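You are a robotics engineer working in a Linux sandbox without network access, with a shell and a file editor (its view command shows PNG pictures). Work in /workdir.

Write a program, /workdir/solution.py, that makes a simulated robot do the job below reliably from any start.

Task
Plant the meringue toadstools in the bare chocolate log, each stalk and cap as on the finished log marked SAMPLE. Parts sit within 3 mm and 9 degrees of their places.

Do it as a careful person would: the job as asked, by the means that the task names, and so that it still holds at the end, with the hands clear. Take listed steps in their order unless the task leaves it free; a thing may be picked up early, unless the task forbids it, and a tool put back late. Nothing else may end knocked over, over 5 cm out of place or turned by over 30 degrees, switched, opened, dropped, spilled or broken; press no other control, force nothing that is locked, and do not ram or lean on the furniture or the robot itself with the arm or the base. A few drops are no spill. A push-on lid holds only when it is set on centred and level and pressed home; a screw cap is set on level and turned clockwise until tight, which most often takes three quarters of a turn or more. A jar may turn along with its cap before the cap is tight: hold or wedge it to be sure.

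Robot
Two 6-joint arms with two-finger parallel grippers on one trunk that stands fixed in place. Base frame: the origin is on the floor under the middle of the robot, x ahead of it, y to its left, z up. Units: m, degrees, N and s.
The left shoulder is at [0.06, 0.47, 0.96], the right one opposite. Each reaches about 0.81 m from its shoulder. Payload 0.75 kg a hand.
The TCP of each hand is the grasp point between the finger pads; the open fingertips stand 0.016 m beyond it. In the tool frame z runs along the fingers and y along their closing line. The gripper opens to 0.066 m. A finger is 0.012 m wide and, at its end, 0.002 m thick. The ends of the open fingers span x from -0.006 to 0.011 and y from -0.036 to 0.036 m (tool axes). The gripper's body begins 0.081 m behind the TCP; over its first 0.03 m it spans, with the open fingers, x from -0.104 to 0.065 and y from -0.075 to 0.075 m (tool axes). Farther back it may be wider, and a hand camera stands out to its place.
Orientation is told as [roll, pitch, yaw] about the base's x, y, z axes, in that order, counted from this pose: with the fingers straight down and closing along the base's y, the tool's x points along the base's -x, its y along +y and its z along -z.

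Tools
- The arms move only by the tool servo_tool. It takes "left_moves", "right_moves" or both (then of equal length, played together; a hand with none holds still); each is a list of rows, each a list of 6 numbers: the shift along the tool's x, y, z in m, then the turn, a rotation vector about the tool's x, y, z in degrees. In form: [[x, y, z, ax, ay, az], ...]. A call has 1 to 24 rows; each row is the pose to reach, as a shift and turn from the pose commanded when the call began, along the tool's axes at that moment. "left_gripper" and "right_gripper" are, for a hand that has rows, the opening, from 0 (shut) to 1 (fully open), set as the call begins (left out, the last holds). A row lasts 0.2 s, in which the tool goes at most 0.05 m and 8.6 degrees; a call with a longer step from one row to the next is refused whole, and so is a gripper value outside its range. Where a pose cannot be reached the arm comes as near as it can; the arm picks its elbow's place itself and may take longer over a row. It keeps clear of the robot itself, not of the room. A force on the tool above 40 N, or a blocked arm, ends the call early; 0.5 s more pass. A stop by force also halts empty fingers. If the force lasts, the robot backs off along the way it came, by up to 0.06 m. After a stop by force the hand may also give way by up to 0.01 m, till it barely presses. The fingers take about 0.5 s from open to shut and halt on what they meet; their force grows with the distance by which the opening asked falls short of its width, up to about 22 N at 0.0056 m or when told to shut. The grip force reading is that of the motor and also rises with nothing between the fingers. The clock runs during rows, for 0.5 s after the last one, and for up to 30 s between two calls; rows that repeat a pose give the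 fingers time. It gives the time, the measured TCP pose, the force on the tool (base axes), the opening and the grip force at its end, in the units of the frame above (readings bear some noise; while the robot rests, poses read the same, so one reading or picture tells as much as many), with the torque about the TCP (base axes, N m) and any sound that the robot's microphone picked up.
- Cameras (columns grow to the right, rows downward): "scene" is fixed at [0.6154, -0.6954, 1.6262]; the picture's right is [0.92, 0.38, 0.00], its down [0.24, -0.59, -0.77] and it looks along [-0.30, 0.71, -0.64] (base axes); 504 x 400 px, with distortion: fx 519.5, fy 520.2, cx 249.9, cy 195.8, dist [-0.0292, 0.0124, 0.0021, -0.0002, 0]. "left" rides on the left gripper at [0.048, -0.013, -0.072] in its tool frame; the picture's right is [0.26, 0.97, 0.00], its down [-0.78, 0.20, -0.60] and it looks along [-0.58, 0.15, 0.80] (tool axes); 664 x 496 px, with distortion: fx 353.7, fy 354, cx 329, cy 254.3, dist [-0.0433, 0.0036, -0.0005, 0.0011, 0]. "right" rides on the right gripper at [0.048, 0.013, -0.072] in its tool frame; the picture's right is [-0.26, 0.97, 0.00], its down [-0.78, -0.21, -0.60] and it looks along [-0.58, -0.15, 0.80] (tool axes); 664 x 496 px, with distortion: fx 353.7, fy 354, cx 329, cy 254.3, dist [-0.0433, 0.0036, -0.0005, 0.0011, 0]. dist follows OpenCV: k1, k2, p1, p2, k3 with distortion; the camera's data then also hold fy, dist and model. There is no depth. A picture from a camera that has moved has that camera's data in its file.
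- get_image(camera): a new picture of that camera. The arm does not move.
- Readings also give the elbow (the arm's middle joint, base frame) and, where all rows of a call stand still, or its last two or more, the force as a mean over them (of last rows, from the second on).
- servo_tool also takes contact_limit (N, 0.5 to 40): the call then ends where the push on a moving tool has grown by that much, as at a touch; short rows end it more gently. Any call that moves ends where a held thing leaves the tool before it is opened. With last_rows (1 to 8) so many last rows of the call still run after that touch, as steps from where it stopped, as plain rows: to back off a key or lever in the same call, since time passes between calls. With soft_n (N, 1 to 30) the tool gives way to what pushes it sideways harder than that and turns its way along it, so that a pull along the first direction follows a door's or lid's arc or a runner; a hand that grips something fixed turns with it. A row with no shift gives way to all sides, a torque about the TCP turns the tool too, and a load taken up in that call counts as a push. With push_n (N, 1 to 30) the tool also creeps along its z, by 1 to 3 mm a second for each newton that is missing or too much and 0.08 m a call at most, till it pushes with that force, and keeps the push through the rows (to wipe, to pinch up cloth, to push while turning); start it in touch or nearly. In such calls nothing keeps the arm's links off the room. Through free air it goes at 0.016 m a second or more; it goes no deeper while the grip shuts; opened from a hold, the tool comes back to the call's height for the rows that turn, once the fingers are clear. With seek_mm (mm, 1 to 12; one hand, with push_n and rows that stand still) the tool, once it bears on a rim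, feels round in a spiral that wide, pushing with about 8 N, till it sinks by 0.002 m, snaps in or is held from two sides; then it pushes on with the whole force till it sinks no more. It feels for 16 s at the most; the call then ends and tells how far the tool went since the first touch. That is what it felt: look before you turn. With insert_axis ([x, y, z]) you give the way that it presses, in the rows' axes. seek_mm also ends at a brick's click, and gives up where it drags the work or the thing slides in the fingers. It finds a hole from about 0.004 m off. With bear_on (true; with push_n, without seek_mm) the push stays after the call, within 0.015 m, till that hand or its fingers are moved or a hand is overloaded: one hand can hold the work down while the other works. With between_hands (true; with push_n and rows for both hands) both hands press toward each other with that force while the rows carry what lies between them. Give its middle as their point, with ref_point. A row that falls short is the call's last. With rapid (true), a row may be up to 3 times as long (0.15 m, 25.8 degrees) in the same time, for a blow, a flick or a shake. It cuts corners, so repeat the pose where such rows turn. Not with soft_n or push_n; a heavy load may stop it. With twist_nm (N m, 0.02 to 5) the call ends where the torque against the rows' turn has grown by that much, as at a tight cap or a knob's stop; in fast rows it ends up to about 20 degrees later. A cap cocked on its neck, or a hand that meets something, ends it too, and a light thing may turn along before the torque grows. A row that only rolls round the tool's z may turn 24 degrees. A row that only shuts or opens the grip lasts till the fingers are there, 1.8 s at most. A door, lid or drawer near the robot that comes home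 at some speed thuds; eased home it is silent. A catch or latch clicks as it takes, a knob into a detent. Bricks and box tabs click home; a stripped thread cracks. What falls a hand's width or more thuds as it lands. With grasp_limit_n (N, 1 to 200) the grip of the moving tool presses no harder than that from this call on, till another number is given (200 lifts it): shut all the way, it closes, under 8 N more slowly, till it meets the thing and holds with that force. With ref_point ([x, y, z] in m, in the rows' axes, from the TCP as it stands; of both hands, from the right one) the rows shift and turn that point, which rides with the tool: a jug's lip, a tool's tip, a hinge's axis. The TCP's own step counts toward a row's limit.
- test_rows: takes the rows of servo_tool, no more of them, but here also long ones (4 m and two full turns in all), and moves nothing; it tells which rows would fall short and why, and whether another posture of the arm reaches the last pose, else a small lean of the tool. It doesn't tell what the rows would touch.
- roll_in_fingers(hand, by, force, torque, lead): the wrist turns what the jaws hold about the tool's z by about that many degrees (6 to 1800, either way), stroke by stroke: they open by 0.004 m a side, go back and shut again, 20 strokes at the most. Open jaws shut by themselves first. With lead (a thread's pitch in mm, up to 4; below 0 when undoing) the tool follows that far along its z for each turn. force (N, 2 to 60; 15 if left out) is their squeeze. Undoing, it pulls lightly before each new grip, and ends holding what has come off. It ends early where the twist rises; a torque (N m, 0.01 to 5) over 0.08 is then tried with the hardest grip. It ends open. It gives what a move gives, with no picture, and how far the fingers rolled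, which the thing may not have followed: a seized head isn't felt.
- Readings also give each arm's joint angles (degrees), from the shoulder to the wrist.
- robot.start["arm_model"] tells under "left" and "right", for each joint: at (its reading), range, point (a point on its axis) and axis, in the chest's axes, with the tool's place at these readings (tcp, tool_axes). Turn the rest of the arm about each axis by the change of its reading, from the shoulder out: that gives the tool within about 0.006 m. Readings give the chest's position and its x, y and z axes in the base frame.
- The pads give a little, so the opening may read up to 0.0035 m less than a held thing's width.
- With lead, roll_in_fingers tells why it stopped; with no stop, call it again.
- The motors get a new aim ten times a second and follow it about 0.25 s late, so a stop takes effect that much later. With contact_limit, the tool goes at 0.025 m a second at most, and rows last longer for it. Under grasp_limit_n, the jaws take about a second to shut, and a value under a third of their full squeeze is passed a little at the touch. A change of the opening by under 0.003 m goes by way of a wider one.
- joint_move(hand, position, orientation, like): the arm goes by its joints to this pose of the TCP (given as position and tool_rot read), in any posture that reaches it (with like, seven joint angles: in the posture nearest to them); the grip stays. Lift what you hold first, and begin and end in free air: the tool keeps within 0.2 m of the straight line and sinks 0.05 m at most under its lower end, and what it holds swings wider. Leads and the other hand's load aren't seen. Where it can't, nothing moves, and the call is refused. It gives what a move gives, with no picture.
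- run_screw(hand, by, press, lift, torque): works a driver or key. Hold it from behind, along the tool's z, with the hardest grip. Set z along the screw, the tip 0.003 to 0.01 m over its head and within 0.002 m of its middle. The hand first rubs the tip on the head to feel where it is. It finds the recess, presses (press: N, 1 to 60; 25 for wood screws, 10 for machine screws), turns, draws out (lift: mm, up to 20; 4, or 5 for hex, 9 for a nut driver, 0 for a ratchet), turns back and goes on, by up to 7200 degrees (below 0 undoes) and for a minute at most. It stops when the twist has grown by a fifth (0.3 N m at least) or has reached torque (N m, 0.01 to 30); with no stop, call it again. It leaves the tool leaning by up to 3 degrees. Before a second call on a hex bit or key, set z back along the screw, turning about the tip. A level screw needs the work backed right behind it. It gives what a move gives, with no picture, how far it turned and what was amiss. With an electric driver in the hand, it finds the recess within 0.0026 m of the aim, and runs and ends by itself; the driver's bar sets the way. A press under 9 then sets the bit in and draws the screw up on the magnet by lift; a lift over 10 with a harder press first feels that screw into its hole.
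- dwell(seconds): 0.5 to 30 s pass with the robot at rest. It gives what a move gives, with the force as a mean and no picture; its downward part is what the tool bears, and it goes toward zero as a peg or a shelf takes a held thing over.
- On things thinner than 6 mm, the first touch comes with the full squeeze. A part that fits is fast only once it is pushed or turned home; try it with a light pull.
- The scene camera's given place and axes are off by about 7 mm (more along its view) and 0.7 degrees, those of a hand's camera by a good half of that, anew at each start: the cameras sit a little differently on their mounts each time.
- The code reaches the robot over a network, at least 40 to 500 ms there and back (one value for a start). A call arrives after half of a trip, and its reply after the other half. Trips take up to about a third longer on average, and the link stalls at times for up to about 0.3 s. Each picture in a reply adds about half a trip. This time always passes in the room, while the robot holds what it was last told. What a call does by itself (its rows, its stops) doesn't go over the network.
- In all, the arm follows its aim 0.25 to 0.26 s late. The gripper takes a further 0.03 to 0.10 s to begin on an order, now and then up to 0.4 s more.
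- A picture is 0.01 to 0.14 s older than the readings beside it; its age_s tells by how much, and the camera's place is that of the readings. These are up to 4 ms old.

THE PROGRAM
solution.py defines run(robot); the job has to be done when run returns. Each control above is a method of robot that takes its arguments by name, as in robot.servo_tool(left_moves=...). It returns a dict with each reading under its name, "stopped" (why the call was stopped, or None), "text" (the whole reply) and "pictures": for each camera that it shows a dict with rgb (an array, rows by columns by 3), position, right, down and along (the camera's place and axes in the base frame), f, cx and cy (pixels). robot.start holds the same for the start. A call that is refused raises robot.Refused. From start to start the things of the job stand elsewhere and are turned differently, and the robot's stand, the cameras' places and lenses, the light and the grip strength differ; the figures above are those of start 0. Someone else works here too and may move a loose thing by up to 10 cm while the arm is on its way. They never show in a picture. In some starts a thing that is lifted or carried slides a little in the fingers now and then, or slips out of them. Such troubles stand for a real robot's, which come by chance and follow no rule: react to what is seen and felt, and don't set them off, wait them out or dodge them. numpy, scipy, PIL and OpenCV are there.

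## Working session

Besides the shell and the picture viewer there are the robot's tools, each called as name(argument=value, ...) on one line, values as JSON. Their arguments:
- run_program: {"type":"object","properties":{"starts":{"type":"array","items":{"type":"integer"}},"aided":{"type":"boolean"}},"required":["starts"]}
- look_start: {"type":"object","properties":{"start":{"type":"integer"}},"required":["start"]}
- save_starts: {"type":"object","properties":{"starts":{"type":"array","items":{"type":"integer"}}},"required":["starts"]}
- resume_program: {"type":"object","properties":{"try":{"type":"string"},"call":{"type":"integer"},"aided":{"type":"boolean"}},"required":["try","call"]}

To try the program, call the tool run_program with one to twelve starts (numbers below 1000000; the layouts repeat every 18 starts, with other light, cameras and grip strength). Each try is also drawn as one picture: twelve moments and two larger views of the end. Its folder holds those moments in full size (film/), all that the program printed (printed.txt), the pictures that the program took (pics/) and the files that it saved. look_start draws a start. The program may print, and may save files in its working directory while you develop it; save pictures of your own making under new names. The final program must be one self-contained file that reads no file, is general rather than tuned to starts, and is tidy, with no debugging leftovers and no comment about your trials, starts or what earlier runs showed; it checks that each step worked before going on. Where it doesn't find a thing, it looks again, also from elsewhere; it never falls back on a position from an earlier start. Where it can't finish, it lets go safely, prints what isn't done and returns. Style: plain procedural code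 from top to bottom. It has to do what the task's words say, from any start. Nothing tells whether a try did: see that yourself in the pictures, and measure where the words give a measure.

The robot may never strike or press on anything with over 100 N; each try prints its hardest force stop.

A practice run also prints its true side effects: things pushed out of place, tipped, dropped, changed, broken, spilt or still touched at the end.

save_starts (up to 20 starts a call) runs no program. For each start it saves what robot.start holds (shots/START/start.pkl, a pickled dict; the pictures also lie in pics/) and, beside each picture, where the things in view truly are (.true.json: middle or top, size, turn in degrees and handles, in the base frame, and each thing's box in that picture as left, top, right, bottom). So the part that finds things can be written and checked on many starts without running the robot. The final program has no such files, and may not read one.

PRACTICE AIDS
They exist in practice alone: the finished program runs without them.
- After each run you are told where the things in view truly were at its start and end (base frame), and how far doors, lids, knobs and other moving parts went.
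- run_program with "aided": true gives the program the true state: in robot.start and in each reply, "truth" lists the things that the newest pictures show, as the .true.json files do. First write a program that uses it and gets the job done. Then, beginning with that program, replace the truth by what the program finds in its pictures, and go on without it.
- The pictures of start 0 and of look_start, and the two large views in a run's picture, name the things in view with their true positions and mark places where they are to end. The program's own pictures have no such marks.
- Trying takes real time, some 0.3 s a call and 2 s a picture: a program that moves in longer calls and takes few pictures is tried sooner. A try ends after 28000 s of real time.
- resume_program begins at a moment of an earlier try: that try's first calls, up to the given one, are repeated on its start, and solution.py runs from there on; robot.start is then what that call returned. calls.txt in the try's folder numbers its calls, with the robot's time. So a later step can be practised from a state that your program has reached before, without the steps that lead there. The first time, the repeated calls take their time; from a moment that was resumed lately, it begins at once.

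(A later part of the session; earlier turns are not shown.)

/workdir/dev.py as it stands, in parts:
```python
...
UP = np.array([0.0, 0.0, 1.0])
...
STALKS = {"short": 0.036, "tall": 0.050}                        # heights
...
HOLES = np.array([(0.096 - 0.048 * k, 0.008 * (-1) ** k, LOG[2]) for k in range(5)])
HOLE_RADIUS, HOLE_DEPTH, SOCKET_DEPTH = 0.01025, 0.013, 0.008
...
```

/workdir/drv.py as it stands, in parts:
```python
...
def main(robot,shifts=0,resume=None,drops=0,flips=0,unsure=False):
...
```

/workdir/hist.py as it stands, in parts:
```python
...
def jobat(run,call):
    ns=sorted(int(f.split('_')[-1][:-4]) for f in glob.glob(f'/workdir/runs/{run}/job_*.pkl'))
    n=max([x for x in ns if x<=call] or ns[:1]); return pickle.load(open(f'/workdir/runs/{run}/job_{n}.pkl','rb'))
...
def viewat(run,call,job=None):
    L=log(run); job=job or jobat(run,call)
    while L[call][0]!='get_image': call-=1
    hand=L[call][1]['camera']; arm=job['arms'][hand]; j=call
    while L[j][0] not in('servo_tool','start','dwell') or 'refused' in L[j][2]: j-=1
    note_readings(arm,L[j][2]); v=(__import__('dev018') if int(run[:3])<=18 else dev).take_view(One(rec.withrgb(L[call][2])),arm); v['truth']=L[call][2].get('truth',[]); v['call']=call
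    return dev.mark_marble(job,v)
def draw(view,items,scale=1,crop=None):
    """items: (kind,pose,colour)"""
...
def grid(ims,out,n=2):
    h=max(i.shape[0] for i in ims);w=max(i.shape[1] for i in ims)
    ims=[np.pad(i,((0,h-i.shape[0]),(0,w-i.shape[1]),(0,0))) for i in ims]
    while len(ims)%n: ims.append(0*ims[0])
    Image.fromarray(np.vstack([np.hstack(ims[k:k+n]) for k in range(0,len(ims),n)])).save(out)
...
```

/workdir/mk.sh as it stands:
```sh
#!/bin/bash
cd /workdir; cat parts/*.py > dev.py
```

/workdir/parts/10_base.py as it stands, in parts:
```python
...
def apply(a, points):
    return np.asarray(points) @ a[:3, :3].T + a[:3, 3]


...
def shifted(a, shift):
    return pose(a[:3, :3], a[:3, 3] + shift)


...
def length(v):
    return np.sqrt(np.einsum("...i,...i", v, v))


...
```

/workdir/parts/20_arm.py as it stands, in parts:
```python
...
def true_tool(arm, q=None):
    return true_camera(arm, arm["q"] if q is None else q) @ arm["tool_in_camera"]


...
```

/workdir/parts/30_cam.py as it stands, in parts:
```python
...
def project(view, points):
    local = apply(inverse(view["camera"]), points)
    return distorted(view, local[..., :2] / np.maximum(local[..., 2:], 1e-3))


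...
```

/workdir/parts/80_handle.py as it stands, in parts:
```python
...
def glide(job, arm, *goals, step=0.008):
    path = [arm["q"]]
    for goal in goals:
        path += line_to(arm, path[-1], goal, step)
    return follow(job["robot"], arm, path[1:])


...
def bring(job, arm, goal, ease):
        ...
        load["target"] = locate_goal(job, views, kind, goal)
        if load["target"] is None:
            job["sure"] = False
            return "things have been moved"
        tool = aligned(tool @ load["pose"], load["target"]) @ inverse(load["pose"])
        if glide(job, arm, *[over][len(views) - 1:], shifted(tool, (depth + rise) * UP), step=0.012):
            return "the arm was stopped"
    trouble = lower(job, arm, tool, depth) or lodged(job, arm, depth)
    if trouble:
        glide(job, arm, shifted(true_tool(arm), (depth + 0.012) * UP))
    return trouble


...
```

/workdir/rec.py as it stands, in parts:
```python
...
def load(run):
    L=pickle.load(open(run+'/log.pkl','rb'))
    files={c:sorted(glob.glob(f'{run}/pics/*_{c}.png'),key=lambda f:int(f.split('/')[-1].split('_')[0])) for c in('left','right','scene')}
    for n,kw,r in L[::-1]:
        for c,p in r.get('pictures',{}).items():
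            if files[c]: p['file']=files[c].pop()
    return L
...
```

run_program(starts=[38,39,40,41], aided=true)

```text
start 38: the program ran to its end; ended at 1377 s after 577 calls; force stops 0; side effects: none; picture: runs/027_start38/film.png
truly, at the start (base frame, m): bare chocolate log middle [0.54, 0.11, 0.918], turned -90.0 degrees; tall toadstool stalk middle [0.352, -0.126, 0.908], turned -176.0 degrees; red toadstool cap middle [0.326, 0.094, 0.917], turned -105.0 degrees; short toadstool stalk middle [0.434, 0.191, 0.926], turned 38.0 degrees; yellow toadstool cap middle [0.429, 0.111, 0.917], turned 160.0 degrees; tall toadstool stalk middle [0.63, 0.122, 0.925], turned 99.0 degrees; brown toadstool cap middle [0.411, 0.405, 0.909], turned -11.0 degrees; short toadstool stalk middle [0.43, 0.055, 0.926], turned 157.0 degrees; red toadstool cap middle [0.443, 0.254, 0.917], turned -23.0 degrees; tall toadstool stalk middle [0.397, -0.127, 0.908], turned -5.0 degrees; yellow toadstool cap middle [0.325, -0.033, 0.917], turned 143.0 degrees; marble meringue board middle [0.385, 0.09, 0.904], turned -90.0 degrees; brown food colour cap middle [0.646, -0.463, 0.965], turned -90.0 degrees; brown food colour bottle middle [0.646, -0.463, 0.932], turned -90.0 degrees; finished toadstool log middle [0.55, 0.44, 0.941], turned -90.0 degrees
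truly, at the end (base frame, m): bare chocolate log middle [0.54, 0.11, 0.918], turned -90.0 degrees; tall toadstool stalk middle [0.547, 0.206, 0.947], turned -28.0 degrees; red toadstool cap middle [0.547, 0.206, 0.973], turned -105.0 degrees; short toadstool stalk middle [0.532, 0.158, 0.94], turned 48.0 degrees; yellow toadstool cap middle [0.548, 0.014, 0.973], turned -139.0 degrees; tall toadstool stalk middle [0.548, 0.11, 0.947], turned 78.0 degrees; brown toadstool cap middle [0.548, 0.111, 0.973], turned -63.0 degrees; short toadstool stalk middle [0.532, 0.063, 0.94], turned 167.0 degrees; red toadstool cap middle [0.532, 0.063, 0.959], turned 17.0 degrees; tall toadstool stalk middle [0.548, 0.014, 0.947], turned 155.0 degrees; yellow toadstool cap middle [0.533, 0.157, 0.959], turned 173.0 degrees; finished toadstool log middle [0.55, 0.44, 0.941], turned -90.0 degrees; brown food colour cap middle [0.646, -0.463, 0.965], turned -90.0 degrees
sample: yellow on tall, red on short, brown on tall, yellow on short, red on tall
tall stalk: it didn't go in
tall stalk: it didn't go in
tall stalk: it slid in the fingers
tall stalk: it didn't stay where it was put
yellow cap: things have been moved
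all five toadstools are planted as on the sample
[578 t=1377] END real 2190s cpu 627s

start 39: the program ran to its end; ended at 1792 s after 738 calls; force stops 0; side effects: none; picture: runs/027_start39/film.png
truly, at the start (base frame, m): bare chocolate log middle [0.578, 0.098, 0.918], turned 75.0 degrees; tall toadstool stalk middle [0.475, -0.161, 0.925], turned -126.0 degrees; red toadstool cap middle [0.313, -0.02, 0.917], turned -47.0 degrees; short toadstool stalk middle [0.277, 0.071, 0.926], turned -152.0 degrees; yellow toadstool cap middle [0.285, -0.165, 0.909], turned -13.0 degrees; tall toadstool stalk middle [0.394, 0.319, 0.925], turned 82.0 degrees; brown toadstool cap middle [0.281, 0.17, 0.917], turned -124.0 degrees; short toadstool stalk middle [0.446, 0.091, 0.918], turned -159.0 degrees; red toadstool cap middle [0.443, 0.157, 0.909], turned 132.0 degrees; tall toadstool stalk middle [0.355, 0.352, 0.925], turned 157.0 degrees; yellow toadstool cap middle [0.435, -0.02, 0.909], turned 98.0 degrees; marble meringue board middle [0.335, 0.09, 0.904], turned -90.0 degrees; finished toadstool log middle [0.5, 0.44, 0.941], turned -90.0 degrees
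truly, at the end (base frame, m): bare chocolate log middle [0.578, 0.098, 0.918], turned 76.0 degrees; tall toadstool stalk middle [0.547, 0.007, 0.947], turned 83.0 degrees; red toadstool cap middle [0.547, 0.007, 0.973], turned -97.0 degrees; short toadstool stalk middle [0.597, 0.142, 0.94], turned -131.0 degrees; yellow toadstool cap middle [0.573, 0.05, 0.959], turned 8.0 degrees; brown toadstool cap middle [0.57, 0.1, 0.973], turned -75.0 degrees; short toadstool stalk middle [0.574, 0.05, 0.94], turned -128.0 degrees; red toadstool cap middle [0.597, 0.142, 0.959], turned 101.0 degrees; tall toadstool stalk middle [0.57, 0.1, 0.947], turned 155.0 degrees; yellow toadstool cap middle [0.595, 0.192, 0.973], turned 127.0 degrees; finished toadstool log middle [0.5, 0.44, 0.941], turned -90.0 degrees; brown food colour cap middle [0.596, -0.463, 0.965], turned -90.0 degrees; brown food colour bottle middle [0.596, -0.463, 0.932], turned -90.0 degrees
sample: yellow on tall, red on short, brown on tall, yellow on short, red on tall
tall stalk: it didn't go in
tall stalk: it didn't go in
tall stalk: it didn't go in
tall stalk: it didn't go in
tall stalk: it slid in the fingers
tall stalk: it didn't go in
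tall stalk: it didn't go in
tall stalk: it didn't go in
tall stalk: it didn't go in
tall stalk: it didn't go in
tall stalk: it didn't go in
tall stalk: it didn't go in
tall stalk: it didn't go in
tall stalk: it didn't stay where it was put
all five toadstools are planted as on the sample
[739 t=1792] END real 2312s cpu 289s

start 40: the program ran to its end; ended at 1661 s after 682 calls; force stops 0; side effects: none; picture: runs/027_start40/film.png
truly, at the start (base frame, m): bare chocolate log middle [0.558, -0.094, 0.918], turned -61.0 degrees; tall toadstool stalk middle [0.347, 0.211, 0.925], turned 113.0 degrees; red toadstool cap middle [0.354, -0.02, 0.917], turned -180.0 degrees; short toadstool stalk middle [0.432, -0.02, 0.909], turned -94.0 degrees; yellow toadstool cap middle [0.374, -0.211, 0.917], turned 103.0 degrees; tall toadstool stalk middle [0.302, 0.228, 0.925], turned 83.0 degrees; brown toadstool cap middle [0.346, -0.147, 0.917], turned -9.0 degrees; short toadstool stalk middle [0.431, 0.039, 0.909], turned 90.0 degrees; red toadstool cap middle [0.396, 0.135, 0.917], turned 107.0 degrees; tall toadstool stalk middle [0.35, -0.31, 0.925], turned -70.0 degrees; yellow toadstool cap middle [0.264, -0.124, 0.913], turned -81.0 degrees; marble meringue board middle [0.342, -0.044, 0.904], turned -90.0 degrees; finished toadstool log middle [0.5, 0.29, 0.941], turned -90.0 degrees
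truly, at the end (base frame, m): bare chocolate log middle [0.558, -0.094, 0.918], turned -61.0 degrees; tall toadstool stalk middle [0.518, -0.005, 0.947], turned 82.0 degrees; red toadstool cap middle [0.574, -0.14, 0.959], turned 150.0 degrees; short toadstool stalk middle [0.528, -0.055, 0.94], turned -36.0 degrees; yellow toadstool cap middle [0.528, -0.055, 0.959], turned 84.0 degrees; tall toadstool stalk middle [0.611, -0.174, 0.947], turned 20.0 degrees; brown toadstool cap middle [0.565, -0.089, 0.973], turned 41.0 degrees; short toadstool stalk middle [0.575, -0.14, 0.94], turned 75.0 degrees; red toadstool cap middle [0.518, -0.006, 0.973], turned 66.0 degrees; tall toadstool stalk middle [0.565, -0.09, 0.947], turned -41.0 degrees; yellow toadstool cap middle [0.612, -0.173, 0.973], turned -151.0 degrees; brown food colour cap middle [0.595, -0.613, 0.965], turned -90.0 degrees; finished toadstool log middle [0.5, 0.29, 0.941], turned -90.0 degrees; brown food colour bottle middle [0.595, -0.613, 0.932], turned -90.0 degrees
sample: yellow on tall, red on short, brown on tall, yellow on short, red on tall
short stalk: it slid in the fingers
tall stalk: things have been moved
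red cap: things have been moved
brown cap: things have been moved
all five toadstools are planted as on the sample
[683 t=1661] END real 2242s cpu 417s

start 41: the program ran to its end; ended at 1345 s after 579 calls; force stops 0; side effects: none; picture: runs/027_start41/film.png
truly, at the start (base frame, m): bare chocolate log middle [0.531, -0.045, 0.918], turned -85.0 degrees; tall toadstool stalk middle [0.328, -0.086, 0.933], turned 20.0 degrees; red toadstool cap middle [0.375, 0.033, 0.917], turned -175.0 degrees; short toadstool stalk middle [0.395, 0.15, 0.908], turned 13.0 degrees; yellow toadstool cap middle [0.312, 0.008, 0.914], turned -173.0 degrees; tall toadstool stalk middle [0.309, -0.035, 0.925], turned -21.0 degrees; brown toadstool cap middle [0.425, 0.184, 0.909], turned 110.0 degrees; short toadstool stalk middle [0.388, -0.271, 0.918], turned 153.0 degrees; red toadstool cap middle [0.419, 0.266, 0.909], turned -104.0 degrees; tall toadstool stalk middle [0.312, -0.138, 0.925], turned -73.0 degrees; yellow toadstool cap middle [0.506, -0.291, 0.909], turned -120.0 degrees; marble meringue board middle [0.385, -0.06, 0.904], turned -90.0 degrees; finished toadstool log middle [0.55, 0.29, 0.941], turned -90.0 degrees
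truly, at the end (base frame, m): bare chocolate log middle [0.531, -0.045, 0.918], turned -85.0 degrees; tall toadstool stalk middle [0.539, -0.045, 0.947], turned -10.0 degrees; red toadstool cap middle [0.528, -0.093, 0.959], turned 154.0 degrees; short toadstool stalk middle [0.519, 0.002, 0.94], turned 152.0 degrees; yellow toadstool cap middle [0.519, 0.002, 0.959], turned 108.0 degrees; tall toadstool stalk middle [0.53, 0.052, 0.947], turned 8.0 degrees; brown toadstool cap middle [0.539, -0.045, 0.973], turned 60.0 degrees; short toadstool stalk middle [0.527, -0.093, 0.94], turned 71.0 degrees; red toadstool cap middle [0.531, 0.051, 0.973], turned -144.0 degrees; tall toadstool stalk middle [0.547, -0.14, 0.947], turned -94.0 degrees; yellow toadstool cap middle [0.546, -0.14, 0.973], turned -109.0 degrees; finished toadstool log middle [0.55, 0.29, 0.941], turned -90.0 degrees; brown food colour cap middle [0.645, -0.613, 0.965], turned -90.0 degrees
sample: yellow on tall, red on short, brown on tall, yellow on short, red on tall
short stalk: it didn't go in
short stalk: it didn't go in
short stalk: it slid in the fingers
short stalk: it didn't go in
short stalk: it slid in the fingers
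short stalk: it didn't go in
short stalk: it didn't go in
short stalk: it didn't go in
short stalk: it didn't stay where it was put
all five toadstools are planted as on the sample
[580 t=1345] END real 1873s cpu 298s
```

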